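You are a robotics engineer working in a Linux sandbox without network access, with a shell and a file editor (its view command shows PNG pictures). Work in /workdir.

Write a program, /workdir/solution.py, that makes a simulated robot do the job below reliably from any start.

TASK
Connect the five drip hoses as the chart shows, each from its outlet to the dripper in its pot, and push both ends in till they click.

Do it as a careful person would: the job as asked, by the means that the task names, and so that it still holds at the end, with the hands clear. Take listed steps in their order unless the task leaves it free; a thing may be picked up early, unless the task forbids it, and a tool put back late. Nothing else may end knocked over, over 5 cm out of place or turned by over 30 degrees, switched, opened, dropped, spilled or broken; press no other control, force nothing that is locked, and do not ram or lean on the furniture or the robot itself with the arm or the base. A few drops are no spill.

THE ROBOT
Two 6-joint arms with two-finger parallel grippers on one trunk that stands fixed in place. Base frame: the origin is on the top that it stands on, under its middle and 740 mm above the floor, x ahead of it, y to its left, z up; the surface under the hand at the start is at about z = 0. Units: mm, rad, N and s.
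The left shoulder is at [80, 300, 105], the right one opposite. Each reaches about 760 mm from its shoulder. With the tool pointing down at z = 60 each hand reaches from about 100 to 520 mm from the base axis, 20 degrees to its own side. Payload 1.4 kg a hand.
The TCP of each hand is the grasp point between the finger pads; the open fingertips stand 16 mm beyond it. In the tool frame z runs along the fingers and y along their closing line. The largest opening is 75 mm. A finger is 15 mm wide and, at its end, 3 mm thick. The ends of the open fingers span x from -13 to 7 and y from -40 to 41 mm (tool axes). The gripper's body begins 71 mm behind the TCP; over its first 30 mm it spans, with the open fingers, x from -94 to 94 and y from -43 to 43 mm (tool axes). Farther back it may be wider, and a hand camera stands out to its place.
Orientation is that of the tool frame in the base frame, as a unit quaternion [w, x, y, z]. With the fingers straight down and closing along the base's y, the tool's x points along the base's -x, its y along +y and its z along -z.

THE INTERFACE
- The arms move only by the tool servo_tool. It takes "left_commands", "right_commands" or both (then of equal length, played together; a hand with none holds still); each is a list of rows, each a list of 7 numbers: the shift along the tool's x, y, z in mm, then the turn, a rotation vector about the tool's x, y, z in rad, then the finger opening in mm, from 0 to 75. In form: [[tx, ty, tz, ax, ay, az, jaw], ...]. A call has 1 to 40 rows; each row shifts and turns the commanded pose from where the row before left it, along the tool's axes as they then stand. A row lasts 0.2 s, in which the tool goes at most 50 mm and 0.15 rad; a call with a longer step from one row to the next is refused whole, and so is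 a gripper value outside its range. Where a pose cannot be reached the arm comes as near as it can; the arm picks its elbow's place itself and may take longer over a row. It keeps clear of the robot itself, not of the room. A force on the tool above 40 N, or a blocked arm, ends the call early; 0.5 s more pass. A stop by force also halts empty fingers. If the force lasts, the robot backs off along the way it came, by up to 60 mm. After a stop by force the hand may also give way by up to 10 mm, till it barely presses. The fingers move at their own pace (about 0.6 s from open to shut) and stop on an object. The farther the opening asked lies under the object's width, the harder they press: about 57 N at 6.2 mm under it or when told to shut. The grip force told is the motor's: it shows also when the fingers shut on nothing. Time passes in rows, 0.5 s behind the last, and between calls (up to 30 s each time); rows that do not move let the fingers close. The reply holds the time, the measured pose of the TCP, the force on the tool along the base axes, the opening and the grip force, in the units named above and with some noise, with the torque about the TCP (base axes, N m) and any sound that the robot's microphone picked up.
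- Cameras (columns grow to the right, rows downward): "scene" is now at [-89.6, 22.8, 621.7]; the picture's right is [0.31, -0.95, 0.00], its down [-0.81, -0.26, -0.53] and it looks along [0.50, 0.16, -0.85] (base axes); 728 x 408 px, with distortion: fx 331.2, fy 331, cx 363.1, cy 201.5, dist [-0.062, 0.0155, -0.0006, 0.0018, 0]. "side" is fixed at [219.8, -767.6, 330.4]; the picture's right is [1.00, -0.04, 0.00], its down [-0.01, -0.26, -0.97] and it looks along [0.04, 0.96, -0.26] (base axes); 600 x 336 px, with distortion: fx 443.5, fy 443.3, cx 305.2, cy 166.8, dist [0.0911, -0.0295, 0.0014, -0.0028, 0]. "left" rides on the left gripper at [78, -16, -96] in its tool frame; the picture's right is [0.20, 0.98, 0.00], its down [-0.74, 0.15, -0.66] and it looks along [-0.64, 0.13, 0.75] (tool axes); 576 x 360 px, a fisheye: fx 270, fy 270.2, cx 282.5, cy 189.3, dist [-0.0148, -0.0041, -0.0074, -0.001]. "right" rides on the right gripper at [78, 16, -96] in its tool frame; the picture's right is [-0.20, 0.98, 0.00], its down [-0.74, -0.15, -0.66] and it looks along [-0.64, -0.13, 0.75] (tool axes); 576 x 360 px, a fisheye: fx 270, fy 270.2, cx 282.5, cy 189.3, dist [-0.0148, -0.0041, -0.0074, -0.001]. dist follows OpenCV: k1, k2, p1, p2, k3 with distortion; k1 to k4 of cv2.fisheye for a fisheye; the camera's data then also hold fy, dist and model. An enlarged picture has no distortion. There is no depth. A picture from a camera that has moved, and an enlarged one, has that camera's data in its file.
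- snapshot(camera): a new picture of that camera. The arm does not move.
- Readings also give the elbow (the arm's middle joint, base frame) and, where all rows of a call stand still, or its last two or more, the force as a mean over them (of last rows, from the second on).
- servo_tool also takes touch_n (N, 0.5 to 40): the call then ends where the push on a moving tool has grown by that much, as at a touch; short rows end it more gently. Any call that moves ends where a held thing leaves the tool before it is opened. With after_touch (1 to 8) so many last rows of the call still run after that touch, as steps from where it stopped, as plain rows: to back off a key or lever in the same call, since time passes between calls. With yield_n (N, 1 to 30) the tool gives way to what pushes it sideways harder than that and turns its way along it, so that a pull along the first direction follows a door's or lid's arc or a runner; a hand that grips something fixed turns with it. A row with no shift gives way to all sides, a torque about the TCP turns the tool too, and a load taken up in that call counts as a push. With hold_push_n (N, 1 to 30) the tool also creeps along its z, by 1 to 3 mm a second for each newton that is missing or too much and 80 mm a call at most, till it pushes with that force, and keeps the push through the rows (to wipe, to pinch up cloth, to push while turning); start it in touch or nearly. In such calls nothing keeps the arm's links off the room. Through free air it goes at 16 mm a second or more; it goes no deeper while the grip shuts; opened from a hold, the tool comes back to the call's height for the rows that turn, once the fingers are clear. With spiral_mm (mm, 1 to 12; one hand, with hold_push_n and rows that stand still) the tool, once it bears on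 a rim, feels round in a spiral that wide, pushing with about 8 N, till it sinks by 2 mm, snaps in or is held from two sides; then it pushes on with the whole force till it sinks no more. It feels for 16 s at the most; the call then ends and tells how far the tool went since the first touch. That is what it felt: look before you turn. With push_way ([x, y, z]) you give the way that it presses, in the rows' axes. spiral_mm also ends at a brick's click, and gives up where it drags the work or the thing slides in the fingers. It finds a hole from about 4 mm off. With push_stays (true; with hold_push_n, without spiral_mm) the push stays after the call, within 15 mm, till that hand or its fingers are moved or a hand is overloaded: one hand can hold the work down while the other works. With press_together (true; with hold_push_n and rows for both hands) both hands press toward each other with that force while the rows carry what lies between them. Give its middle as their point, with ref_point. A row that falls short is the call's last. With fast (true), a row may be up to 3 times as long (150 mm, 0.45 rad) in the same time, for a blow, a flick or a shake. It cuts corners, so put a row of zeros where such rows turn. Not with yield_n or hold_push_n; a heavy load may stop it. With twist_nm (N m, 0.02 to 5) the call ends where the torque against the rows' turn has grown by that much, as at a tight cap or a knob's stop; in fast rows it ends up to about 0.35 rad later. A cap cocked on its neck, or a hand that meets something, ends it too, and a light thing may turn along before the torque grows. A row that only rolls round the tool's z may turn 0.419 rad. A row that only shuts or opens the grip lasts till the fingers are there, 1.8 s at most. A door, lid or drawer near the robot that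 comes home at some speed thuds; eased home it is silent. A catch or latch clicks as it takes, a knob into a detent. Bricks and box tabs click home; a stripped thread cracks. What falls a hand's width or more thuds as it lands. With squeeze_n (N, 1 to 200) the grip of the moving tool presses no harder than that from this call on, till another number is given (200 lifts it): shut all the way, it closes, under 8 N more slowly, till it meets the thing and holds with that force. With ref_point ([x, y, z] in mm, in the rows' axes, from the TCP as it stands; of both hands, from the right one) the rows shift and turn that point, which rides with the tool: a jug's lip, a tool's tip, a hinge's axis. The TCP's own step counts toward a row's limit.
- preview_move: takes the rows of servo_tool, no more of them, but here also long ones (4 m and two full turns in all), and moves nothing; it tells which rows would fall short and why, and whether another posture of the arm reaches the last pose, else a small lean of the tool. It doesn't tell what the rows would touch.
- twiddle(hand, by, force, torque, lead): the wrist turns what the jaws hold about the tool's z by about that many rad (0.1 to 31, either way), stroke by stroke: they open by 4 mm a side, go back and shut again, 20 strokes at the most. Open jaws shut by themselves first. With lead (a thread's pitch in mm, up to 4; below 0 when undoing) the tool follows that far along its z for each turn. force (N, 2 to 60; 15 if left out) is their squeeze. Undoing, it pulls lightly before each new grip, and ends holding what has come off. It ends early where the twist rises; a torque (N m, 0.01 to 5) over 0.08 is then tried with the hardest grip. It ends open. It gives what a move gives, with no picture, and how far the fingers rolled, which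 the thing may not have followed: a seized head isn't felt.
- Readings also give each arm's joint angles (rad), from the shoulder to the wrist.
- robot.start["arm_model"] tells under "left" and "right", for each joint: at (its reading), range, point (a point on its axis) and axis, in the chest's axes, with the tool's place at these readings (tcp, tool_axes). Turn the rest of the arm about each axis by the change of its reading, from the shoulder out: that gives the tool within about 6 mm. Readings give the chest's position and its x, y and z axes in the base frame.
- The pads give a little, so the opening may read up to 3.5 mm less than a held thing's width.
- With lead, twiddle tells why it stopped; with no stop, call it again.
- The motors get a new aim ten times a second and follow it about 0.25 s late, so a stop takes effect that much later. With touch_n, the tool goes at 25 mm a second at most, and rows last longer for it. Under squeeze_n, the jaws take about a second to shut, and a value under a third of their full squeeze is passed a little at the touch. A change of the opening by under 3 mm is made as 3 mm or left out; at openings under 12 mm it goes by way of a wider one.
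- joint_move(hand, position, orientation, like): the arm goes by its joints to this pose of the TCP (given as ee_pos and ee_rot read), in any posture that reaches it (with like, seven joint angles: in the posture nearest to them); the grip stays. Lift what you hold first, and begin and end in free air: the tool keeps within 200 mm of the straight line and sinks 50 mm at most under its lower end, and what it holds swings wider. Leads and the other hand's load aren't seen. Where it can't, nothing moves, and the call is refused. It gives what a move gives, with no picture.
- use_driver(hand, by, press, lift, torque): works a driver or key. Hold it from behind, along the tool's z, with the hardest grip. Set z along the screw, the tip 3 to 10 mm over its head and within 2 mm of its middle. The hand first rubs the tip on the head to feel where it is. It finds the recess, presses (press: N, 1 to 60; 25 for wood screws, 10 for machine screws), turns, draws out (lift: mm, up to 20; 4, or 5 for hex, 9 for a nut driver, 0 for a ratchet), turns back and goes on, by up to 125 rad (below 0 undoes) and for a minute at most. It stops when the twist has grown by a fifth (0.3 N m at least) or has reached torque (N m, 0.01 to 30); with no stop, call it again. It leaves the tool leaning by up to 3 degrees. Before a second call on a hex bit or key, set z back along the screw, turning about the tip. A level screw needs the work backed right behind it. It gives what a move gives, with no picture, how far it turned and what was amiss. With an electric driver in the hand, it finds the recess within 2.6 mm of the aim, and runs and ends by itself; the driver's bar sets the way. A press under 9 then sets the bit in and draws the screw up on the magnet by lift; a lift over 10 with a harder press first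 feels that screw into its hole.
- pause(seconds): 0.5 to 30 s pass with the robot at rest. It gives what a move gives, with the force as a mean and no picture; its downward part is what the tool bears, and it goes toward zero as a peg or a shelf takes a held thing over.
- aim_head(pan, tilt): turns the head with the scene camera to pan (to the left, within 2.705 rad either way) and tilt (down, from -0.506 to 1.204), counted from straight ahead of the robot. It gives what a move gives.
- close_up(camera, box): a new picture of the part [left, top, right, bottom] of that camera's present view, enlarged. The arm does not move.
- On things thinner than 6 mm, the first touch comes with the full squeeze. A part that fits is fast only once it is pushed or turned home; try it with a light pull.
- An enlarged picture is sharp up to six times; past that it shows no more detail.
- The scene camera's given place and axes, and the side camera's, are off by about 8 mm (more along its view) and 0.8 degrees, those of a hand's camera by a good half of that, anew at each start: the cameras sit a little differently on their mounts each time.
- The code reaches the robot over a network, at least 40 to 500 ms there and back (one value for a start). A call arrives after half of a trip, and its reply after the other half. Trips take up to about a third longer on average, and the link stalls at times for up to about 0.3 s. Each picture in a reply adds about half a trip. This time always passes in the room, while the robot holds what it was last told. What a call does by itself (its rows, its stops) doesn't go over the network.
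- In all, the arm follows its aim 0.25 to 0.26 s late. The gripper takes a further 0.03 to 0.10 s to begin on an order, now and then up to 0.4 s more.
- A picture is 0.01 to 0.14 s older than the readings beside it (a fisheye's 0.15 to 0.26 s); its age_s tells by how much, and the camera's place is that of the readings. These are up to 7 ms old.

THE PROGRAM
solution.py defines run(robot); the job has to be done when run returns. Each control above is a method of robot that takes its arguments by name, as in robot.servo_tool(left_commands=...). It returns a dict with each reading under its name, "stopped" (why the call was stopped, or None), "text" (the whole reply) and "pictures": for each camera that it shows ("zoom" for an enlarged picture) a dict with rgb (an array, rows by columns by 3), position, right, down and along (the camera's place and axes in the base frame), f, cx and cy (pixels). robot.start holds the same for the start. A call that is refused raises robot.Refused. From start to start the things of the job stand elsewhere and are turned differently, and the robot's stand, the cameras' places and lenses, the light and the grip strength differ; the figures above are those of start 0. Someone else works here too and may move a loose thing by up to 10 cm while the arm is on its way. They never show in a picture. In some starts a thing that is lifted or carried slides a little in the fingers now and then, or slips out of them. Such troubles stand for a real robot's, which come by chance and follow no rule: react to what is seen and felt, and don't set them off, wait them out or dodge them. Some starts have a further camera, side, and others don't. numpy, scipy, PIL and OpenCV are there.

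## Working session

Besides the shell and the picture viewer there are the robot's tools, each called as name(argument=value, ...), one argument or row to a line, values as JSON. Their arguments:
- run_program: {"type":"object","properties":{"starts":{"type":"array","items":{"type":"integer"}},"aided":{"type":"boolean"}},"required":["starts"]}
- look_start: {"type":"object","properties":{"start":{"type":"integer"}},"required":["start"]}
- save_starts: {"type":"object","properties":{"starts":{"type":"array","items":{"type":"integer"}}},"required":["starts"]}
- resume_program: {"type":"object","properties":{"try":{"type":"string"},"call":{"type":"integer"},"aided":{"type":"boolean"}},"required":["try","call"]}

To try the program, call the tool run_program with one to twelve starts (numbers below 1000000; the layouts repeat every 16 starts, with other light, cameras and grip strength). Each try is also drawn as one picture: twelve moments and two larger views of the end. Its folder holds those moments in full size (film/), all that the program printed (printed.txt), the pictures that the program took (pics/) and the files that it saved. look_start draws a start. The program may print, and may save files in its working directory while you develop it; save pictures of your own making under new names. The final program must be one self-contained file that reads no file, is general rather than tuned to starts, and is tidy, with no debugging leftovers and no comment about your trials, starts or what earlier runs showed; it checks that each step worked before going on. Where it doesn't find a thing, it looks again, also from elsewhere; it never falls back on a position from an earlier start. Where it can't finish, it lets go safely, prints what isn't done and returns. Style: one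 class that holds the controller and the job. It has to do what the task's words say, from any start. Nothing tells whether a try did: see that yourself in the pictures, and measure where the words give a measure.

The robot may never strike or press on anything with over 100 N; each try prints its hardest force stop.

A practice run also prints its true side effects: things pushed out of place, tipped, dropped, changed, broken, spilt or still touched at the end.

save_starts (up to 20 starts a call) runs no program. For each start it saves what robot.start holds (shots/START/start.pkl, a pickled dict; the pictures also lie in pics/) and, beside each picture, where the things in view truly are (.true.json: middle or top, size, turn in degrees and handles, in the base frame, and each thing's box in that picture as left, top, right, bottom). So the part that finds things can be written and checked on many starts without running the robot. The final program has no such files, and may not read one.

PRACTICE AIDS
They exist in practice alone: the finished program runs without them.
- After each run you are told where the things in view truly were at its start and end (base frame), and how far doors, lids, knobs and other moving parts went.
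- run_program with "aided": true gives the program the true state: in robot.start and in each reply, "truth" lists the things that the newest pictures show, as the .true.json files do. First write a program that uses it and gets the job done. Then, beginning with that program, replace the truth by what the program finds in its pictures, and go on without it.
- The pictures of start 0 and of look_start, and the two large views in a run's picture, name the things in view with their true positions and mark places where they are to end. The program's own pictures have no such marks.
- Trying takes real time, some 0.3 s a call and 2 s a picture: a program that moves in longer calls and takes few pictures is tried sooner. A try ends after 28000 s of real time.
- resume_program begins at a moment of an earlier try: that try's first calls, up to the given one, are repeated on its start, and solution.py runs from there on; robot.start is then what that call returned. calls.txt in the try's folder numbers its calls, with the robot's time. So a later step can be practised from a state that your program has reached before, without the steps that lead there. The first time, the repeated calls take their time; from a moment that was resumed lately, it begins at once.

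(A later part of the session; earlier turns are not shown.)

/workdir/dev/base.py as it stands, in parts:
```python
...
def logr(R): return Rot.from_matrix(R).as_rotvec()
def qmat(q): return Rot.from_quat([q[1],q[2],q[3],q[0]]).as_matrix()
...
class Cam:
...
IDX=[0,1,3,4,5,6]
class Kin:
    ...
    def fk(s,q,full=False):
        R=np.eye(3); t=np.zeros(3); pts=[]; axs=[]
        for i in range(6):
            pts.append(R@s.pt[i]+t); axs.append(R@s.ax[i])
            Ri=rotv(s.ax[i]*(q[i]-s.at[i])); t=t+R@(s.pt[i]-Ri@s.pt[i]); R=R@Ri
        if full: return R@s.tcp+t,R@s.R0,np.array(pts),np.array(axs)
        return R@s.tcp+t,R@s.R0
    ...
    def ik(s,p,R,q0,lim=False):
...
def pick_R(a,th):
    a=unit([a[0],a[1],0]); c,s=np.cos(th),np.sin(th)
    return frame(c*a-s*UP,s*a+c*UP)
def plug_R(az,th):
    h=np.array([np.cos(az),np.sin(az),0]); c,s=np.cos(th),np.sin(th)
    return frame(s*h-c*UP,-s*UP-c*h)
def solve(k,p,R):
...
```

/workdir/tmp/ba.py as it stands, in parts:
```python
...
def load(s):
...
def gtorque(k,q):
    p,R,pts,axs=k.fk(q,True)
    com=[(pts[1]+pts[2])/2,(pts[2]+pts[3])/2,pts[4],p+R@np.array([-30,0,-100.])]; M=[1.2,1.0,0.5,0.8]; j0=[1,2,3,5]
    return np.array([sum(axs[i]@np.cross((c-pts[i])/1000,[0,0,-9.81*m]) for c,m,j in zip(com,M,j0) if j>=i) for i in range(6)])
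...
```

View /workdir/tmp/a.png

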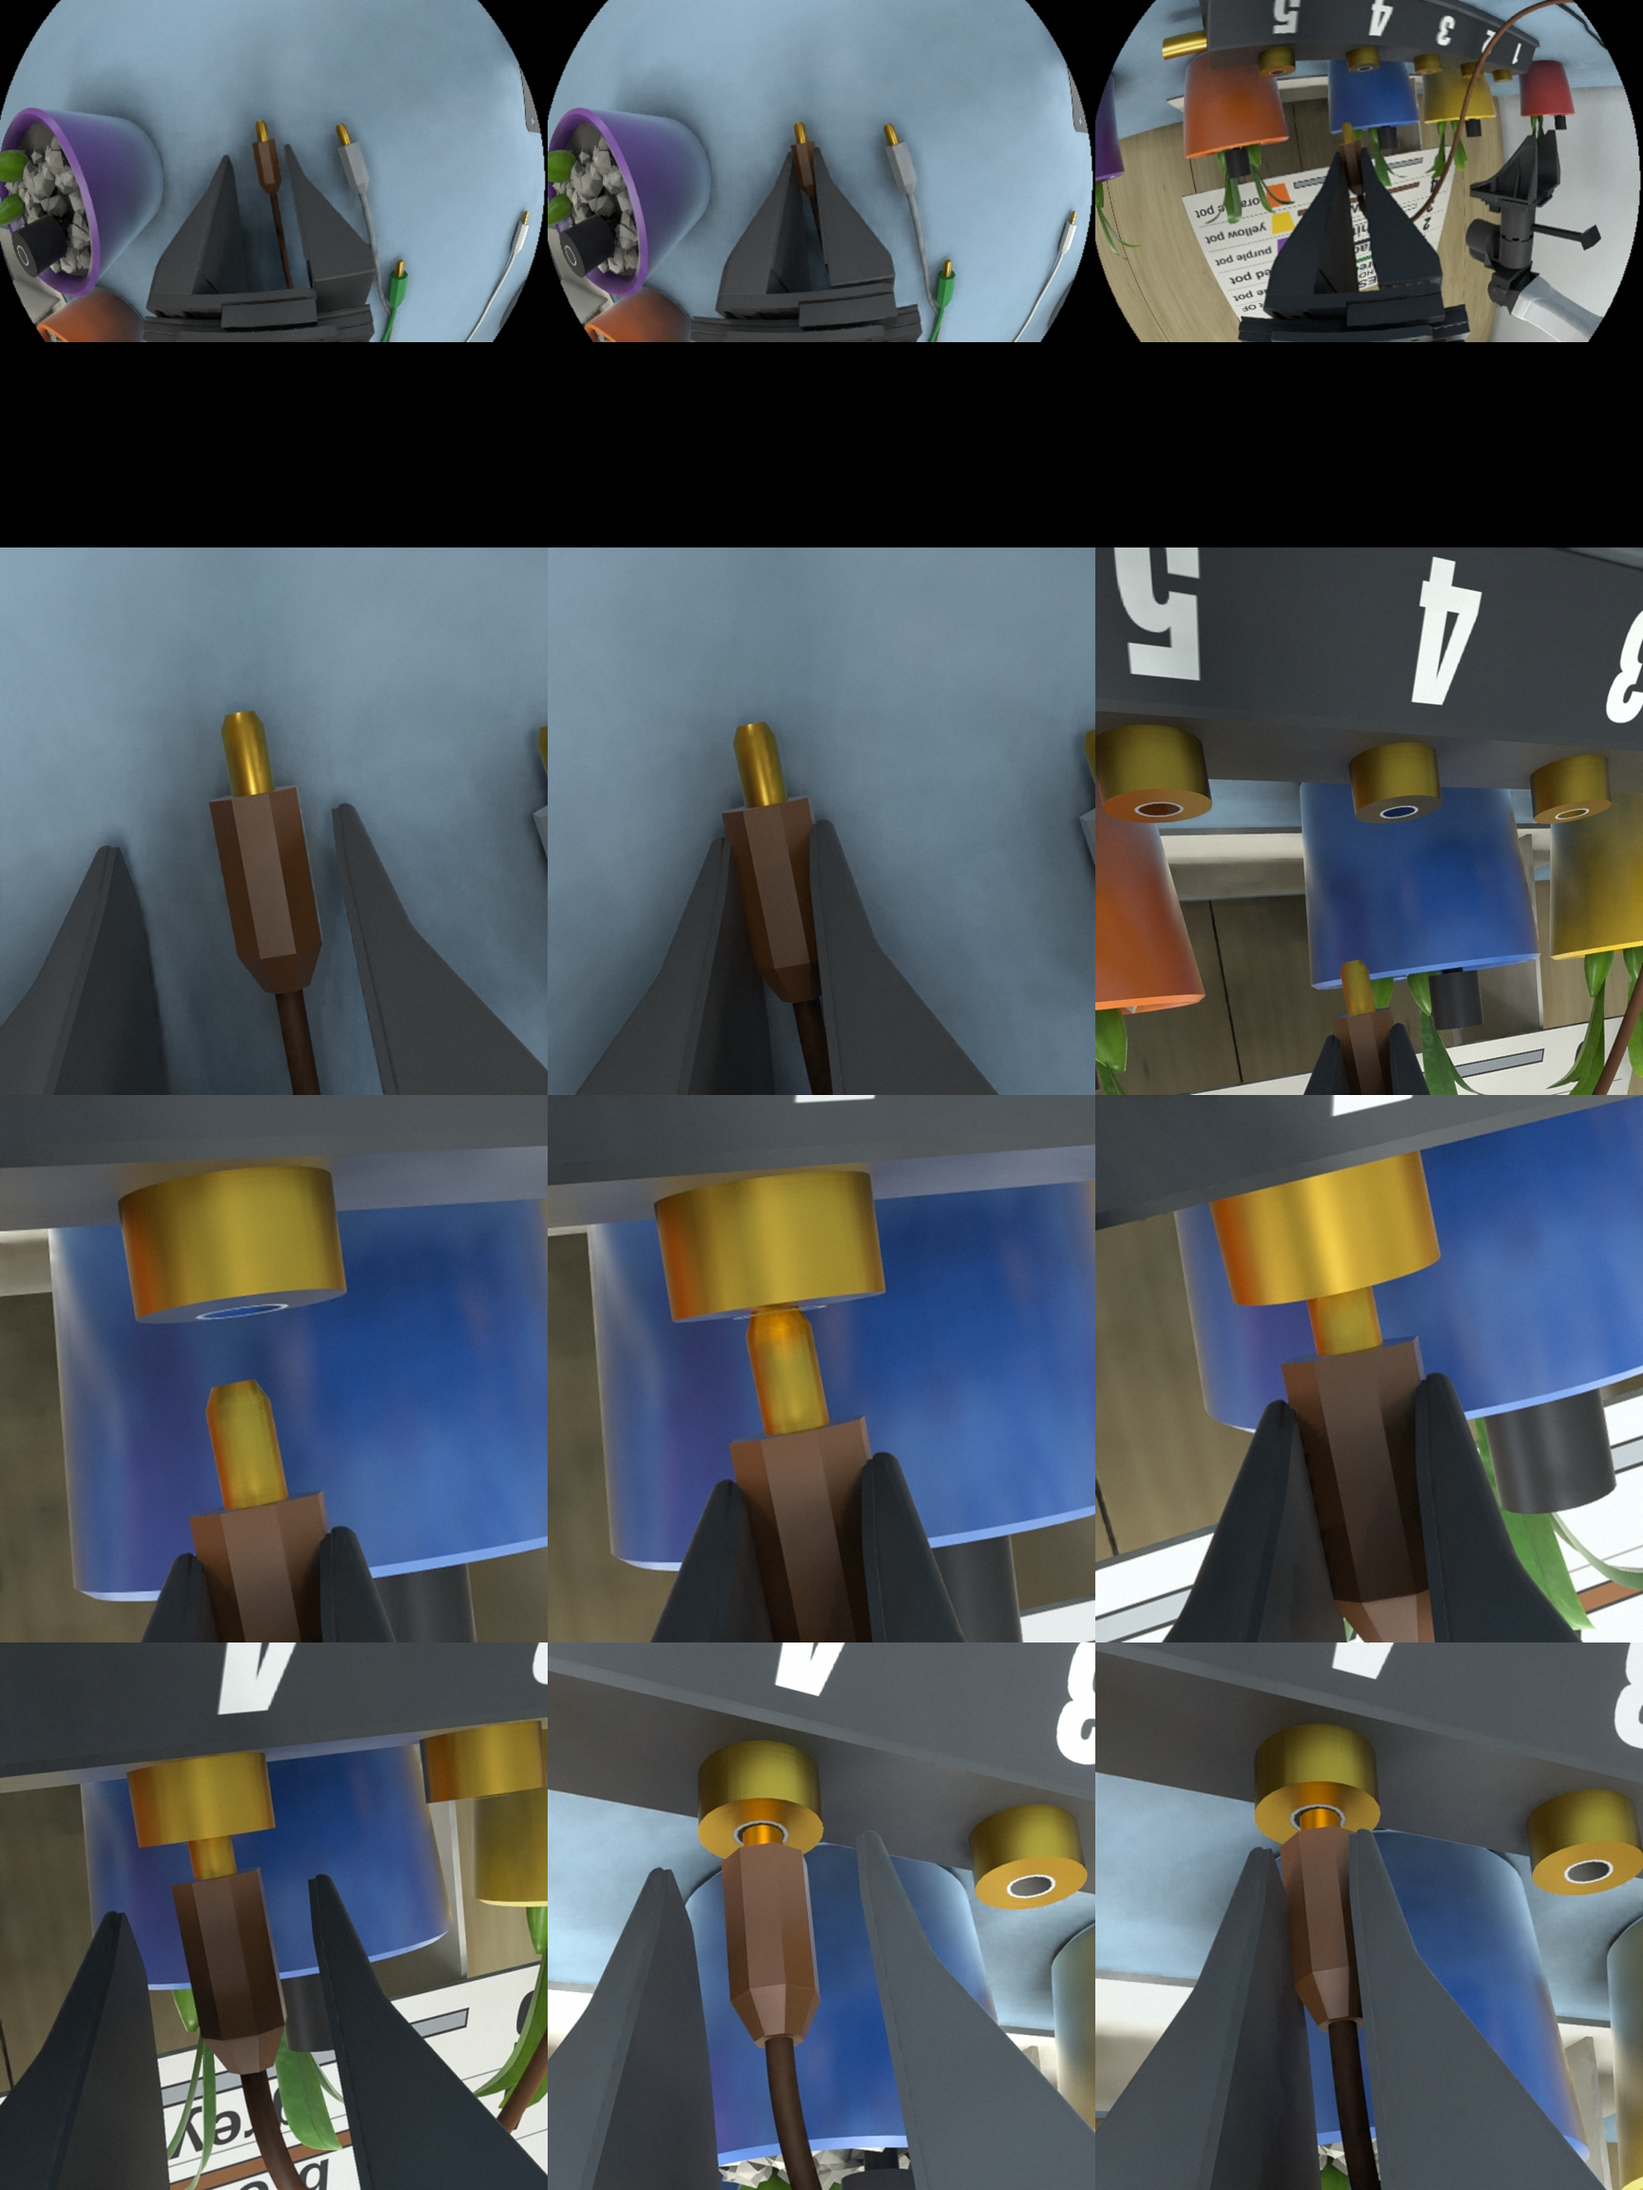

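View /workdir/tmp/b.png

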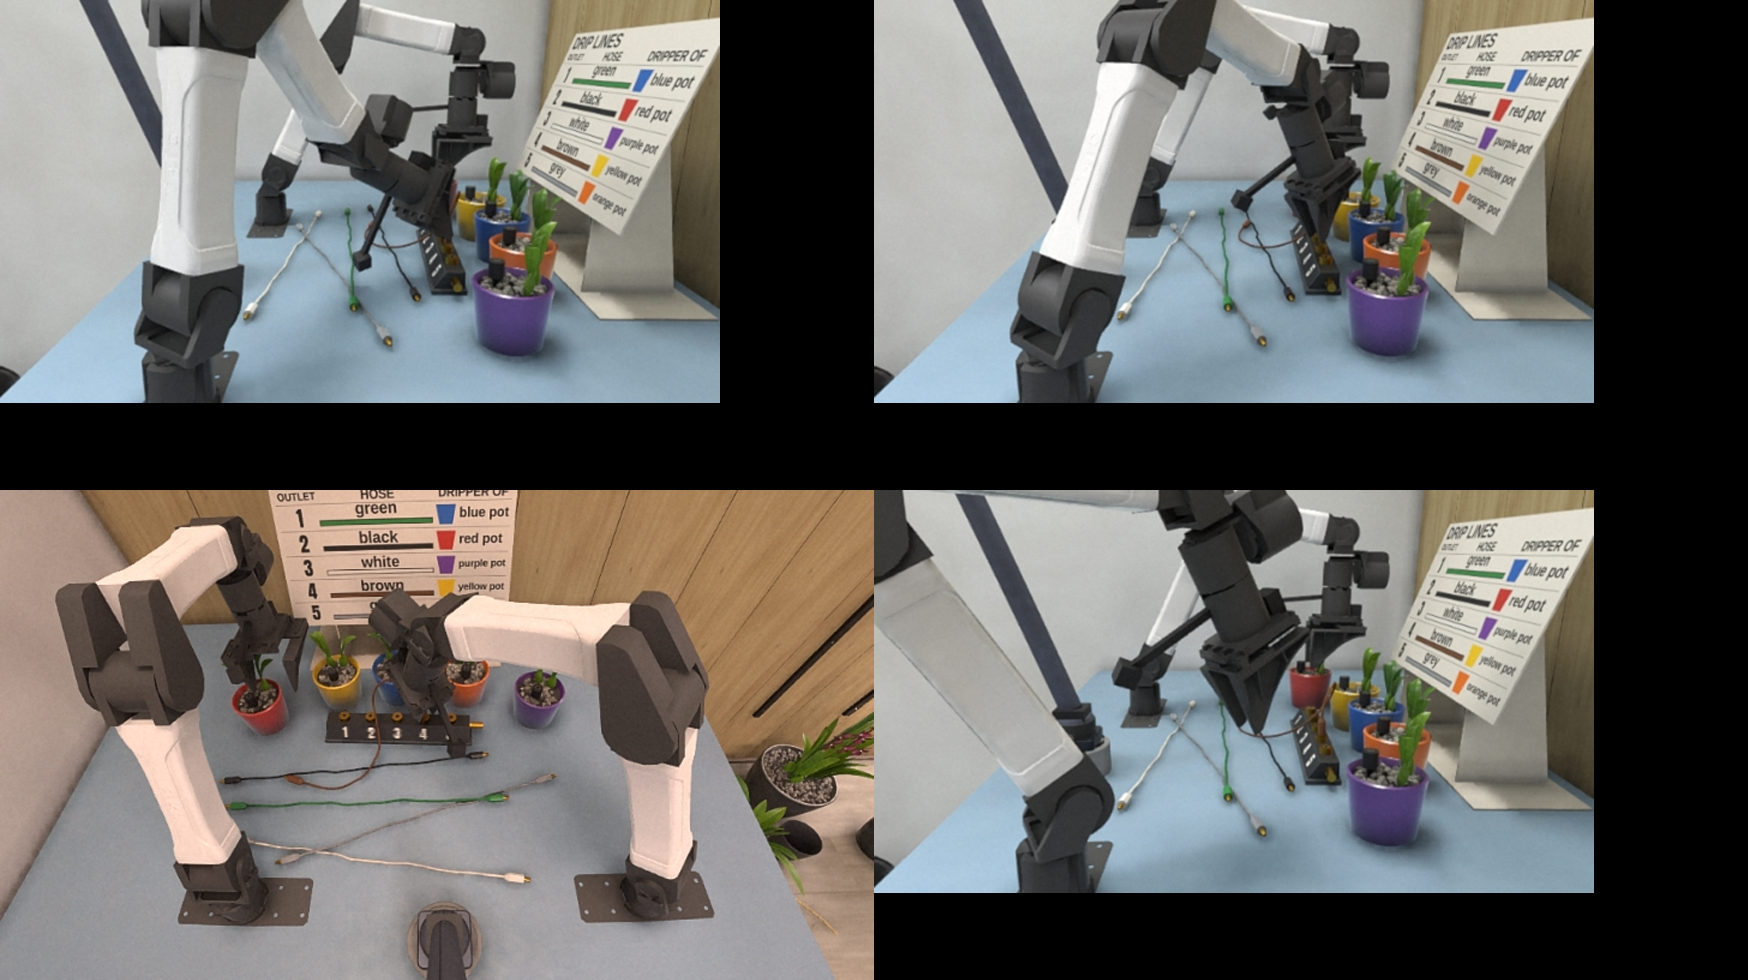

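```bash
cd /workdir && python3 -c "
import sys; sys.path.insert(0,'dev')
from base import *
import pickle
np.set_printoptions(precision=4)
for s in (0,5,12):
  d=pickle.load(open(f'shots/{s}/start.pkl','rb'))
  print(d['chest position'],d['chest axes'],d['pictures']['scene']['position'],d['head pan, tilt'])
  for h in ('left','right')[:2 if s==0 else 1]:
    m=d['arm_model'][h]
    if s==0: print(m)
    k=Kin(m,np.array(d['chest position'])); p,R,pts,axs=k.fk(np.array([0,0,np.pi/2,np.pi/2,np.pi/2,0]),True); print(p,R.ravel()); print(np.c_[pts,axs,k.rng])
L,S=pickle.load(open('runs/015_start1/cal.pkl','rb'))
for h,p,r in L[::3]:
    k=Kin(S['arm_model'][h],np.array(S['chest position'])); q=np.array(r[h+'_joint angles'])[IDX]; a,A=k.fk(q); R=qmat(r[h+'_ee_rot']); c=Cam(p)
    print(h,a-r[h+'_ee_pos'],logr(A@R.T), R.T@(c.pos-r[h+'_ee_pos']), logr(R.T@c.R))
"; cat runs/015_start0/calls.txt | head -12 | cut -c1-200
```

```text
[-0.0, -0.0, 104.9] [[1.0, 0.0, 0.0], [0.0, 1.0, 0.0], [0.0, 0.0, 1.0]] [-89.6  22.8 621.7] [0.314, 1.018]
{'at': [0.00855, 0.44104, 0.0, 1.32715, 1.38701, 1.56451, 0.01082], 'range': [[-2.58309, 3.01942], [-1.53589, 2.05949], [0.0, 0.0], [0.03491, 3.05433], [-1.53589, 1.53589], [0.03491, 3.10669], [-2.05949, 2.05949]], 'point': [[60.0, 300.0, -40.9], [80.0, 299.8, 0.0], [80.0, 299.8, 0.0], [192.7, 298.8, 238.8], [444.7, 296.7, 249.6], [483.2, 296.4, 175.0], [443.2, 296.5, 140.3]], 'axis': [[0.0, 0.0, -1.0], [0.0085, 1.0, 0.0], [0.0, 0.0, 0.0], [0.0085, 1.0, 0.0], [0.0085, 1.0, 0.0], [0.9999, -0.0085, -0.0136], [0.0136, 0.0061, 0.9999]], 'slides': [False, False, False, False, False, False, False], 'tcp': [397.4, 295.6, 9.9], 'tool_axes': [[-0.9999, -0.0022, 0.0136], [-0.0023, 1.0, -0.0061], [-0.0136, -0.0061, -0.9999]]}
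[280.953  300.0005 188.6453] [-1.      0.0001  0.0001  0.0001  1.      0.0001 -0.0001  0.0001 -1.    ]
[[ 60.     300.      64.       0.       0.      -1.      -2.5831   3.0194]
 [ 80.001  299.971  104.9     -0.0001   1.       0.      -1.5359   2.0595]
 [ 79.9815 299.929  368.9601  -0.0001   1.      -0.       0.0349   3.0543]
 [324.9785 299.9833 428.9729  -0.0001   1.       0.      -1.5359   1.5359]
 [364.4912 300.0125 354.9037   1.       0.       0.       0.0349   3.1067]
 [324.9676 299.992  319.6618  -0.0001  -0.0001   1.      -2.0595   2.0595]]
{'at': [0.0082, 0.45466, 0.0, 1.28491, 1.42628, 1.56137, 0.01117], 'range': [[-2.58309, 3.01942], [-1.53589, 2.05949], [0.0, 0.0], [0.03491, 3.05433], [-1.53589, 1.53589], [0.03491, 3.10669], [-2.05949, 2.05949]], 'point': [[60.0, -300.0, -40.9], [80.0, -299.8, 0.0], [80.0, -299.8, 0.0], [195.9, -298.9, 237.2], [447.5, -296.8, 255.2], [485.2, -296.5, 180.3], [444.9, -296.5, 146.0]], 'axis': [[0.0, 0.0, 1.0], [-0.0083, 1.0, 0.0], [0.0, 0.0, 0.0], [-0.0083, 1.0, 0.0], [-0.0083, 1.0, 0.0], [-0.9997, -0.0083, 0.0241], [-0.0242, 0.0091, -0.9997]], 'slides': [False, False, False, False, False, False, False], 'tcp': [397.7, -295.2, 16.1], 'tool_axes': [[-0.9997, 0.0029, 0.0242], [0.0031, 1.0, 0.0091], [-0.0242, 0.0091, -0.9997]]}
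[ 280.9986 -300.0402  188.6618] [-1.     -0.0001  0.0001 -0.0001  1.     -0.0001 -0.0001 -0.0001 -1.    ]
[[  60.     -300.       64.        0.        0.        1.       -2.5831    3.0194]
 [  80.001  -299.964   104.9      -0.0001    1.        0.       -1.5359    2.0595]
 [  79.9619 -300.026   368.9028   -0.0001    1.       -0.        0.0349    3.0543]
 [ 324.9721 -299.9898  428.9106   -0.0001    1.       -0.       -1.5359    1.5359]
 [ 364.4789 -299.9988  354.9471   -1.       -0.0001   -0.0002    0.0349    3.1067]
 [ 325.0241 -300.0006  319.6782    0.0001   -0.0001   -1.       -2.0595    2.0595]]
[-0.0, 0.0, 105.0] [[1.0, 0.0, 0.0], [0.0, 1.0, 0.0], [0.0, 0.0, 1.0]] [-81.5 -19.  629.2] [-0.237, 0.92]
[281.0287 300.0413 188.7109] [-1.     -0.0001  0.0001 -0.0001  1.     -0.0001 -0.0001 -0.0001 -1.    ]
[[ 60.     300.      64.1      0.       0.      -1.      -2.5831   3.0194]
 [ 80.001  299.9606 105.      -0.       1.       0.      -1.5359   2.0595]
 [ 79.927  299.9638 369.0547  -0.       1.       0.       0.0349   3.0543]
 [324.9495 299.988  429.0389  -0.       1.      -0.      -1.5359   1.5359]
 [364.5306 299.994  355.0114   1.       0.      -0.       0.0349   3.1067]
 [325.0251 300.0174 319.7181  -0.       0.0001   1.      -2.0595   2.0595]]
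[-0.1, -0.0, 104.9] [[1.0, 0.0, 0.0], [0.0, 1.0, 0.0], [0.0, 0.0, 1.0]] [-74.8   4.9 635.3] [0.058, 0.846]
[280.9056 299.9803 188.5875] [-1.      0.0001 -0.      0.0001  1.     -0.0001  0.     -0.0001 -1.    ]
[[ 59.9    300.      64.       0.       0.      -1.      -2.5831   3.0194]
 [ 79.9242 300.0122 104.9      0.       1.       0.      -1.5359   2.0595]
 [ 79.8947 299.9717 368.9495   0.       1.       0.       0.0349   3.0543]
 [324.8748 300.0188 428.9209   0.       1.       0.      -1.5359   1.5359]
 [364.3702 300.0034 354.9452   1.       0.      -0.       0.0349   3.1067]
 [324.9109 299.9704 319.5959   0.       0.0001   1.      -2.0595   2.0595]]
left [ 0.1143 -0.272  -0.2895] [-0.0005  0.0017 -0.0005] [ 78.1913 -16.2695 -96.5634] [-0.5977 -0.489   1.3039]
left [ 0.177   0.0674 -0.1688] [ 0.0013 -0.      0.0017] [ 78.0606 -16.393  -96.4246] [-0.5998 -0.4891  1.3043]
left [ 0.0369  0.0586 -0.706 ] [ 0.0009  0.0001 -0.0008] [ 78.5713 -16.0594 -96.1473] [-0.5983 -0.4904  1.3022]
left [ 0.228   0.1671 -0.4482] [ 0.0012 -0.0003 -0.001 ] [ 78.1706 -16.146  -95.8565] [-0.5983 -0.4907  1.3029]
left [ 0.3216 -0.1647 -0.1546] [-0.0008 -0.0014  0.0028] [ 78.3127 -16.0761 -96.2456] [-0.6009 -0.4885  1.3031]
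left [ 0.3301  0.2533 -0.2197] [ 0.0002 -0.0015  0.0021] [ 78.2089 -16.0895 -96.3522] [-0.5998 -0.4908  1.3037]
right [-0.3021 -0.0299 -0.4819] [-0.0024  0.0026  0.0014] [ 78.4619  16.7753 -97.378 ] [-0.5133 -0.6338  1.6891]
right [-0.4231  0.5183  0.1445] [0.0004 0.0007 0.    ] [ 78.9221  16.6198 -97.2768] [-0.5131 -0.6343  1.6879]
right [-0.0735 -0.279  -0.4751] [-0.0008  0.0013 -0.0019] [ 78.3371  16.8548 -97.2565] [-0.5117 -0.6353  1.6885]
right [-0.2063 -0.2209 -0.0714] [ 0.0006  0.0002 -0.    ] [ 78.7649  17.0448 -96.5811] [-0.5138 -0.6343  1.6897]
right [ 0.2972  0.3523 -0.0772] [0.0009 0.0001 0.0025] [ 77.9204  16.5406 -96.886 ] [-0.5133 -0.6316  1.6898]
right [ 0.3916 -0.3144 -0.4873] [-0.0009 -0.0003 -0.0008] [ 78.698   16.7821 -96.5086] [-0.5155 -0.635   1.6907]
1 1.3 s aim_head
2 2.2 s servo_tool
3 3.6 s servo_tool
4 5.9 s servo_tool
5 6.8 s servo_tool
6 8.3 s servo_tool
7 10.6 s servo_tool
8 10.7 s snapshot
9 10.9 s close_up
10 11.1 s close_up
11 11.4 s close_up
12 14.3 s servo_tool
```

```bash
cd /workdir && cat > tmp/lag.py <<'EOF'
import sys; sys.path.insert(0,'/workdir/tmp')
from ba import *
for st in (0,1,2,19):
  L,S=pickle.load(open(f'runs/015_start{st}/cal.pkl','rb'))
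  for h,s in(('left',1),('right',-1)):
    k=Kin(S['arm_model'][h],np.array(S['chest position'])); poses=[]
    for (x,y,z,az,th) in [(300,200,200,0,25),(330,60,200,-30,30),(380,0,230,-40,45),(330,100,180,-60,40),(330,0,170,0,45),(400,-60,190,-20,60),(400,60,190,10,62),(330,130,180,-30,62),(300,-50,160,-50,50),(260,100,160,20,35)]:
        poses.append(([x,s*y,z],plug_R(np.radians(az*s),np.radians(th))))
    for (x,y,z,az,th) in [(250,100,120,130,80),(270,150,110,90,70),(250,250,120,90,65),(250,300,130,70,65),(270,200,80,90,62),(280,120,70,110,62),(220,200,120,180,85),(200,100,130,150,90)]:
        a=np.radians(az*s); poses.append(([x,s*y,z],pick_R([np.cos(a),np.sin(a)],np.radians(th))))
    Q=[solve(k,np.array(p,float),R) for p,R in poses]; Q=np.array([q for q,e in Q if e<0.5])
    M=np.array([k.ik(np.array(r[h+'_ee_pos']),qmat(r[h+'_ee_rot']),np.array(r[h+'_joint angles'])[IDX])[0] for hh,p,r in L if hh==h])
    lag=(Q-M)[1:]*1000; d=np.sign(np.diff(Q,axis=0)); G=np.array([gtorque(k,q) for q in Q[1:]]); out=[]
    for j in range(6):
        A=np.c_[d[:,j],G[:,j]]; ok=np.abs(np.diff(Q,axis=0)[:,j])>0.03; c=np.linalg.lstsq(A[ok],lag[ok,j],rcond=1e-3)[0]; out.append('%5.1f %5.1f(%3.1f)'%(c[0],c[1],(A@c-lag[:,j])[ok].std()))
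    print(st,h[0],' | '.join(out))
    if st==0 and s==1: print(np.c_[lag*d,np.diff(Q,axis=0)])
EOF
python3 tmp/lag.py
```

```text
0 l   3.7   0.0(3.5) |  10.9  -0.2(2.8) |  10.9  -0.1(4.4) |  10.1  -1.4(4.5) |   7.1  -5.9(3.4) |   8.1  -0.0(3.3)
[[ 4.27  9.58  6.09 16.62  3.64  9.18  0.31  0.28 -0.23 -0.17 -0.07 -0.21]
 [ 6.61  5.75  4.23 16.8   4.38  5.73  0.01  0.07 -0.09 -0.26 -0.07 -0.15]
 [ 7.68 14.95 17.44  0.75 13.62  8.39 -0.24 -0.3   0.44  0.01 -0.37 -0.46]
 [ 1.44 10.94 12.62  8.9   6.85  8.61  0.49  0.34 -0.3   0.11  0.97  1.27]
 [ 1.99  9.57  6.26  8.74  3.5   7.37 -0.07  0.04  0.07 -0.59 -0.13 -0.52]
 [ 0.86 14.52 12.9   3.13  9.81  9.06 -0.07 -0.15  0.15  0.22  0.36  0.36]
 [14.05  7.03 11.83  8.94 15.87  9.51 -0.29 -0.64  0.59 -0.28 -0.82 -0.66]
 [ 0.91  7.76 14.03 14.81  3.29  4.06  0.41  0.57 -0.47  0.11  0.04  0.05]
 [-1.64 10.08 12.45 10.71  8.01 14.08 -0.01 -0.07 -0.12  0.9   0.5   1.21]
 [ 5.27 14.98 15.39 11.28  3.96  5.68 -0.17  0.42 -0.29  0.21 -0.58 -1.34]
 [ 3.6  16.04 14.75  8.6  11.38  8.83  0.04 -0.05  0.18 -0.03  0.21 -0.62]
 [ 2.01 12.5   6.07 -1.37  6.67  3.29 -0.17 -0.28  0.32 -0.02  0.11 -0.15]
 [ 8.73  6.48  2.59  2.44  6.19 15.62 -0.1  -0.31  0.21 -0.08  0.09 -0.48]
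 [-2.69 11.29 15.79 -2.56  6.66  5.9   0.2   0.57 -0.32 -0.   -0.09  0.59]
 [ 5.36 10.07  8.71  2.81  9.41  4.26 -0.37 -0.37  0.08  0.01 -0.37  1.14]
 [-2.04  9.98 13.66  3.2   7.61  9.95  0.47  0.15 -0.2  -0.02  0.04 -0.06]]
0 r   4.3   0.0(2.1) |  11.1   0.0(3.8) |  10.7  -0.5(3.5) |   9.9  -1.4(2.5) |   9.2  -2.1(3.3) |   6.6   0.0(3.0)
1 l   4.0   0.0(3.1) |  11.7   0.3(2.9) |  10.5  -0.4(6.4) |   8.7  -1.6(7.7) |   8.0 -17.4(3.6) |   5.8   0.0(3.3)
1 r   4.9   0.0(3.6) |   8.6  -0.0(3.7) |  10.3  -0.7(5.4) |  10.4   0.5(6.2) |   8.3   6.5(3.7) |   7.7   0.0(3.7)
2 l   4.0   0.0(2.0) |  10.0   0.4(2.8) |  11.4  -0.7(3.5) |  10.1  -0.8(3.4) |   7.5 -10.5(3.0) |   5.8  -0.0(2.8)
2 r   5.2   0.0(2.2) |  10.0  -0.3(3.2) |  11.0  -0.2(3.1) |  11.4  -0.0(1.6) |   8.1   6.2(3.2) |   8.3   0.0(3.3)
19 l   4.3   0.0(2.7) |  10.7  -0.1(3.7) |  10.6  -0.3(7.2) |  12.2   0.1(5.8) |   7.2  -8.7(2.8) |   8.8  -0.0(2.9)
19 r   5.6   0.0(3.2) |   7.6   0.3(3.5) |   9.6  -0.8(3.6) |   9.2   2.0(1.5) |   7.7   0.5(3.4) |   7.7  -0.0(3.7)
```

```bash
cd /workdir && mkdir -p src && cat > src/1_core.py <<'EOF'
"""Connects five drip hoses, each from its outlet on the manifold to the dripper in its pot.

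The chart is read with the head camera, and the arms and cameras are calibrated on the manifold's
digits and the chart's icons.  Each hose end is then picked up with a leaning hand, set upright
into its socket under the hand camera, gripped again from above and pushed till it clicks.
Lengths are in mm and angles in rad; places are in the base frame unless a name says otherwise.
"""
import itertools
from types import SimpleNamespace as Bag

import cv2
import numpy as np
from scipy.optimize import least_squares
from scipy.spatial.transform import Rotation

UP = np.array([0.0, 0.0, 1.0])
FLAT = np.array([1.0, 1.0, 0.0])
DEG = np.pi / 180

# The arms.
JOINTS = [0, 1, 3, 4, 5, 6]                              # the readings that belong to real joints
SHOULDER, UPPER_ARM, FOREARM, WRIST = (20.0, 41.0), 264.0, (245.0, 60.0), 74.0
WRIST_IN_TOOL = np.array([-44.0, 0.0, -166.3])
STIFFNESS = np.array([80.0, 80.0, 80.0, 10.0, 10.0, 10.0]) * 1000       # N mm per rad
FRICTION = np.array([5.0, 9.0, 9.0, 10.0, 8.0, 7.0]) / 1000             # a joint's lag in rad


def unit(v):
    v = np.asarray(v, float)
    return v / (np.linalg.norm(v, axis=-1, keepdims=True) + 1e-12)


def length(v):
    return np.linalg.norm(v, axis=-1)


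def level(azimuth):
    """The horizontal direction of an azimuth."""
    return np.stack([np.cos(azimuth), np.sin(azimuth), np.zeros_like(azimuth, float)], -1)


def azimuth_of(v):
    return np.arctan2(v[1], v[0])


def turn(vector):
    return cv2.Rodrigues(np.asarray(vector, float))[0]


def turn_vector(matrix):
    return Rotation.from_matrix(matrix).as_rotvec()


def axes_from(z, x):
    """The right-handed axes with this z, and with x as near to the given one as can be."""
    z = unit(z)
    x = unit(x - z * (x @ z))
    return np.column_stack([x, np.cross(z, x), z])


def holding(pin, front, angle):
    """The tool's axes when a pin points along `pin`, at `angle` to the fingers.

    The hand and its camera lie toward `front`, which is square to the pin.
    """
    return axes_from(np.cos(angle) * pin - np.sin(angle) * front,
                     np.sin(angle) * pin + np.cos(angle) * front)


def picking(azimuth, angle):
    """The tool's axes over a lying connector whose pin points to `azimuth`."""
    return holding(level(azimuth), UP, angle)


def plugging(heading, angle):
    """The tool's axes at an upright connector that the hand comes to along `heading`."""
    return holding(-UP, -level(heading), angle)


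def forward(arm, q):
    """The tool's place and axes, and a point on and the direction of each joint's axis."""
    steps = [(0, 0, 0), (SHOULDER[0], 0, SHOULDER[1]), (0, 0, UPPER_ARM),
             (FOREARM[0], 0, FOREARM[1]), (0, 0, -WRIST), (0, 0, 0)]
    own = np.array([(0, 0, -arm.side), (0, 1, 0), (0, 1, 0), (0, 1, 0),
                    (arm.side, 0, 0), (0, 0, arm.side)], float)
    angles = q - np.array([0, 0, 1, 1, 1, 0]) * np.pi / 2
    place, axes, points, directions = arm.base, np.eye(3), [], []
    for step, axis, angle in zip(steps, own, angles):
        place = place + axes @ step
        points.append(place)
        directions.append(axes @ axis)
        axes = axes @ turn(axis * angle)
    axes = axes * [-1, 1, -1]
    return place - axes @ WRIST_IN_TOOL, axes, np.array(points), np.array(directions)


def inverse(arm, place, axes):
    """The joint angles for a pose of the tool; not finite where it is out of reach."""
    wrist = place + axes @ WRIST_IN_TOOL - arm.base
    swing = azimuth_of(wrist)
    m = turn(-swing * UP) @ (axes * [-1, 1, -1])
    pitch, yaw = np.arctan2(m[0, 2], m[2, 2]), -np.arcsin(np.clip(m[1, 2], -1, 1))
    out = np.hypot(*wrist[:2]) - SHOULDER[0] + WRIST * np.sin(pitch)
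    up = wrist[2] - SHOULDER[1] + WRIST * np.cos(pitch)
    forearm = np.hypot(*FOREARM)
    cosine = (out ** 2 + up ** 2 - UPPER_ARM ** 2 - forearm ** 2) / (2 * UPPER_ARM * forearm)
    if abs(cosine) > 1:
        return np.full(6, np.nan)
    bend = np.arccos(cosine)
    lift = np.arctan2(out, up) - np.arctan2(forearm * np.sin(bend), UPPER_ARM + forearm * cosine)
    elbow = bend - np.arctan2(*FOREARM) + np.pi / 2
    return np.array([-arm.side * swing, lift, elbow, pitch - lift - elbow + np.pi,
                     arm.side * yaw + np.pi / 2, arm.side * np.arctan2(m[1, 0], m[1, 1])])


def joint_room(arm, q):
    """How far the joint nearest to its limit is from it; -1 for a pose out of reach."""
    if not np.isfinite(q).all():
        return -1.0
    return min((q - arm.limits[:, 0]).min(), (arm.limits[:, 1] - q).min())


def joint_load(arm, q, force, at):
    """The joints' torques for a force at a point that is given in the tool's axes."""
    place, axes, points, directions = forward(arm, q)
    return np.cross(directions, place + axes @ at - points) @ force


def joint_error(arm, q):
    """By how much the joints truly stand off their readings: a bias, and a sag under the hand."""
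    moment = joint_load(arm, q, -UP, np.array([-30.0, 0.0, -100.0])) / 100
    return arm.bias + arm.sag * moment


EOF
cat > dev/t1.py <<'EOF'
class T:
    def __init__(s,robot):
        s.robot=robot; s.r=robot.start; s.arms={}
        for h,sd in(('left',1),('right',-1)):
            m=robot.start['arm_model'][h]
            a=Bag(name=h,side=sd,base=np.add(m['point'][0],robot.start['chest position']),limits=np.array(m['range'])[JOINTS]); s.arms[h]=a
            a.cmd=s.pose(a); a.q=inverse(a,*a.cmd)
    def pose(s,a):
        return np.array(s.r[a.name+'_ee_pos']),Rotation.from_quat(np.roll(s.r[a.name+'_ee_rot'],-1)).as_matrix()
    def qm(s,a): return inverse(a,*s.pose(a))
    def drive(s,a,qs,still=0,n=None):
        rows=[]
        for q in qs:
            k=n or int(np.ceil(np.abs(q-a.q).max()/0.07+1e-6))
            for t in np.arange(1,k+1)/k:
                p,R=forward(a,a.q+(q-a.q)*t)[:2]; p0,R0=a.cmd
                rows.append([*map(float,R0.T@(p-p0)),*map(float,turn_vector(R0.T@R)),0.0]); a.cmd=(p,R)
            a.q=q
        s.r=s.robot.servo_tool(**{a.name+'_commands':rows+[[0.]*7]*still})
def run(robot):
    import pickle
    g=T(robot); a=g.arms['right']; L=[]
    g.drive(a,[inverse(a,a.cmd[0]+[0,0,25],a.cmd[1])])
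    g.drive(a,[inverse(a,np.array([330,-300,190.]),plugging(0,30*DEG))])
    g.drive(a,[inverse(a,np.array([330,-30,180.]),plugging(.5,62*DEG))])
    q0=a.q.copy()
    seq=list(np.arange(0,25,2))+list(np.arange(24,-25,-2))+list(np.arange(-24,25,6))+[0,12,-12,20,-20,0]
    for d in seq:
        g.drive(a,[q0+d/1000*np.array([1,-1,1,-1,1,1])],n=1); m1=g.qm(a)
        L.append((a.q,m1))
    for i in range(3):
        g.r=robot.pause(seconds=2); L.append((a.q,g.qm(a)))
    pickle.dump(L,open('lag.pkl','wb'))
EOF
cat src/1_core.py dev/t1.py > solution.py; python3 - <<'EOF'
import sys,pickle; sys.path[:0]=['/workdir','/workdir/dev']
from solution import *
import base
d=pickle.load(open('/workdir/shots/0/start.pkl','rb'))
for h,sd in(('left',1),('right',-1)):
    m=d['arm_model'][h]; a=Bag(side=sd,base=np.add(m['point'][0],d['chest position'])); k=base.Kin(m,np.array(d['chest position']))
    for i in range(3):
        q=np.array([0,0.3,1.5,.5,1.57,0])+np.random.uniform(-.7,.7,6); p,R=k.fk(q); pp,RR=forward(a,q)[:2]; print(p-pp,np.abs(R-RR).max(),inverse(a,pp,RR)-q)
print(picking(1.,1.1)-base.pick_R([np.cos(1),np.sin(1)],1.1),plugging(1.,1.1)-base.plug_R(1.,1.1))
EOF
```

```text
[ 0.02  0.03 -0.06] 9.716097489290143e-05 [ 0. -0.  0. -0.  0.  0.]
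[-0.    0.01 -0.06] 0.0001238718176899134 [ 0.  0. -0.  0.  0. -0.]
[-0.02  0.04 -0.06] 0.00011603660311720887 [ 0.  0.  0. -0.  0.  0.]
[ 0.01 -0.03 -0.02] 0.00015051827055684308 [ 0.  0. -0.  0.  0.  0.]
[-0.01 -0.02 -0.04] 0.00016202918228427898 [ 0.  0.  0. -0.  0.  0.]
[-0.02 -0.04 -0.05] 0.00013225430952371053 [-0. -0.  0.  0.  0. -0.]
[[-0. -0. -0.]
 [-0.  0. -0.]
 [-0. -0.  0.]] [[ 0.  0. -0.]
 [ 0. -0. -0.]
 [ 0.  0.  0.]]
```

run_program(
  starts=[0,1],
  aided=true,
)

```text
start 0: the program ran to its end; ended at 62 s after 59 calls; force stops 0; side effects: none; picture: runs/016_start0/film.png
truly, at the start (base frame, mm): green drip hose middle [222.0, 130.0, 3.0]; green hose connector middle [216.0, 356.0, 6.0], turned -179.0 degrees; green hose connector middle [226.0, -96.0, 6.0], turned -172.0 degrees; black drip hose middle [290.0, 157.0, 3.0]; black hose connector middle [266.0, 382.0, 6.0], turned -175.0 degrees; black hose connector middle [313.0, -69.0, 6.0], turned -175.0 degrees; white drip hose middle [122.0, 111.0, 3.0]; white hose connector middle [154.0, 335.0, 6.0], turned 171.0 degrees; white hose connector middle [90.0, -114.0, 6.0], turned 172.0 degrees; brown drip hose middle [288.0, 37.0, 3.0]; brown hose connector middle [268.0, 263.0, 6.0], turned -175.0 degrees; brown hose connector middle [308.0, -188.0, 6.0], turned -175.0 degrees; grey drip hose middle [196.0, 32.0, 3.0]; grey hose connector middle [122.0, 246.0, 6.0], turned -89.0 degrees; grey hose connector middle [262.0, -184.0, 6.0], turned -164.0 degrees; red orchid pot middle [406.0, 342.0, 74.0], turned -89.0 degrees
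truly, at the end (base frame, mm): green drip hose middle [222.0, 130.0, 3.0]; green hose connector middle [216.0, 356.0, 6.0], turned -179.0 degrees; green hose connector middle [226.0, -96.0, 6.0], turned -172.0 degrees; black drip hose middle [290.0, 157.0, 3.0]; black hose connector middle [266.0, 382.0, 6.0], turned -175.0 degrees; black hose connector middle [313.0, -69.0, 6.0], turned -175.0 degrees; white drip hose middle [122.0, 111.0, 3.0]; white hose connector middle [154.0, 335.0, 6.0], turned 171.0 degrees; white hose connector middle [90.0, -114.0, 6.0], turned 172.0 degrees; brown drip hose middle [288.0, 37.0, 3.0]; brown hose connector middle [268.0, 263.0, 6.0], turned -175.0 degrees; brown hose connector middle [308.0, -188.0, 6.0], turned -175.0 degrees; grey drip hose middle [196.0, 32.0, 3.0]; grey hose connector middle [122.0, 246.0, 6.0], turned -89.0 degrees; grey hose connector middle [262.0, -184.0, 6.0], turned -164.0 degrees; red orchid pot middle [406.0, 342.0, 74.0], turned -89.0 degrees

start 1: the program ran to its end; ended at 66 s after 59 calls; force stops 0; side effects: none; picture: runs/016_start1/film.png
truly, at the start (base frame, mm): green drip hose middle [296.0, -71.0, 3.0]; green hose connector middle [284.0, 155.0, 6.0], turned -178.0 degrees; green hose connector middle [307.0, -297.0, 6.0], turned -178.0 degrees; black drip hose middle [379.0, -10.0, 6.0]; black hose connector middle [405.0, 208.0, 6.0], turned 175.0 degrees; black hose connector middle [369.0, -221.0, 7.0], turned -39.0 degrees; white drip hose middle [263.0, 47.0, 3.0]; white hose connector middle [232.0, 271.0, 6.0], turned -173.0 degrees; white hose connector middle [283.0, -179.0, 6.0], turned 178.0 degrees; brown drip hose middle [343.0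, -79.0, 3.0]; brown hose connector middle [323.0, 146.0, 6.0], turned -178.0 degrees; brown hose connector middle [363.0, -305.0, 6.0], turned 176.0 degrees; grey drip hose middle [199.0, -7.0, 3.0]; grey hose connector middle [140.0, 211.0, 6.0], turned -165.0 degrees; grey hose connector middle [258.0, -226.0, 6.0], turned -165.0 degrees; red orchid pot middle [489.0, 232.0, 74.0], turned -72.0 degrees
truly, at the end (base frame, mm): green drip hose middle [296.0, -71.0, 3.0]; green hose connector middle [284.0, 155.0, 6.0], turned -178.0 degrees; green hose connector middle [307.0, -297.0, 6.0], turned -178.0 degrees; black drip hose middle [379.0, -10.0, 6.0]; black hose connector middle [405.0, 208.0, 6.0], turned 175.0 degrees; black hose connector middle [369.0, -221.0, 7.0], turned -39.0 degrees; white drip hose middle [263.0, 47.0, 3.0]; white hose connector middle [232.0, 271.0, 6.0], turned -173.0 degrees; white hose connector middle [283.0, -179.0, 6.0], turned 178.0 degrees; brown drip hose middle [343.0, -79.0, 3.0]; brown hose connector middle [323.0, 146.0, 6.0], turned -178.0 degrees; brown hose connector middle [363.0, -305.0, 6.0], turned 176.0 degrees; grey drip hose middle [199.0, -7.0, 3.0]; grey hose connector middle [140.0, 211.0, 6.0], turned -165.0 degrees; grey hose connector middle [258.0, -226.0, 6.0], turned -165.0 degrees; red orchid pot middle [489.0, 232.0, 74.0], turned -72.0 degrees
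```

```bash
cd /workdir && python3 - <<'EOF'
import pickle,numpy as np,cv2
im=np.full((800,1800,3),255,np.uint8)
for r,s in enumerate((0,1)):
    L=pickle.load(open(f'runs/016_start{s}/lag.pkl','rb')); C=np.array([l[0] for l in L]); M=np.array([l[1] for l in L]); M=(M-C[0])*1000; C=(C-C[0])*1000
    for j in range(6):
        P=np.c_[150+300*j+C[:,j]*5.5,200+400*r-M[:,j]*7].astype(np.int32)
        cv2.line(im,(150+300*j-132,200+400*r+168),(150+300*j+132,200+400*r-168),(200,200,200)); cv2.line(im,(300*j,200+400*r),(300*j+290,200+400*r),(200,200,200))
        cv2.polylines(im,[P[:38]],0,(255,0,0)); cv2.polylines(im,[P[37:47]],0,(0,150,0)); cv2.polylines(im,[P[46:]],0,(0,0,255))
        for p in P: cv2.circle(im,tuple(p),2,(0,0,0),-1)
    print(np.round((C-M)[[12,37,46,47,48,49,50,51,52,53,54,55]],1))
cv2.imwrite('tmp/a.png',im)
EOF
```

```text
[[  4.6 -14.7  11.2  -8.6   5.7   6.1]
 [ -7.2   5.7 -12.6   8.   -8.4 -10.9]
 [  1.1  -8.    9.  -12.9   6.3   6.9]
 [ -8.5  10.6 -14.6  10.3  -5.4  -7.5]
 [ -1.3  -0.2  -4.2   1.2   5.3   6.2]
 [ -8.8   9.4 -18.1  12.6  -8.8  -9.2]
 [ -0.4 -10.2  10.9 -10.6   3.7   4. ]
 [-13.2  11.5 -21.2   9.3 -14.4 -10.1]
 [  1.9  -6.8  -0.2  -0.7   6.7   6.4]
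 [  0.9  -6.    1.2  -1.9   4.9   5. ]
 [  1.   -5.8   0.8  -1.7   6.    6.7]
 [  0.4  -5.4   0.1  -1.6   5.5   6.4]]
[[  3.  -11.5   9.3  -8.3   4.1  11. ]
 [ -7.8   7.9 -11.9   6.9  -9.2  -5.6]
 [  3.2 -12.6  11.2 -13.8   6.3   5.3]
 [ -7.7  11.  -14.6  11.9  -5.   -1.5]
 [  0.6  -5.7  -1.7  -3.3   1.8   2.6]
 [ -3.6   3.   -6.9   2.7  -3.9  -4.1]
 [  0.3 -10.4   9.6  -9.    1.5   8.3]
 [ -1.5   8.9 -16.7   8.6  -0.6  -6.6]
 [  7.5 -10.6   5.5  -9.1   9.6   5.9]
 [  7.5 -10.3   5.1  -9.   10.7   7.5]
 [  7.2 -10.1   4.9  -9.1  10.4   7.4]
 [  6.7 -10.2   5.   -9.2  10.    7.1]]
```

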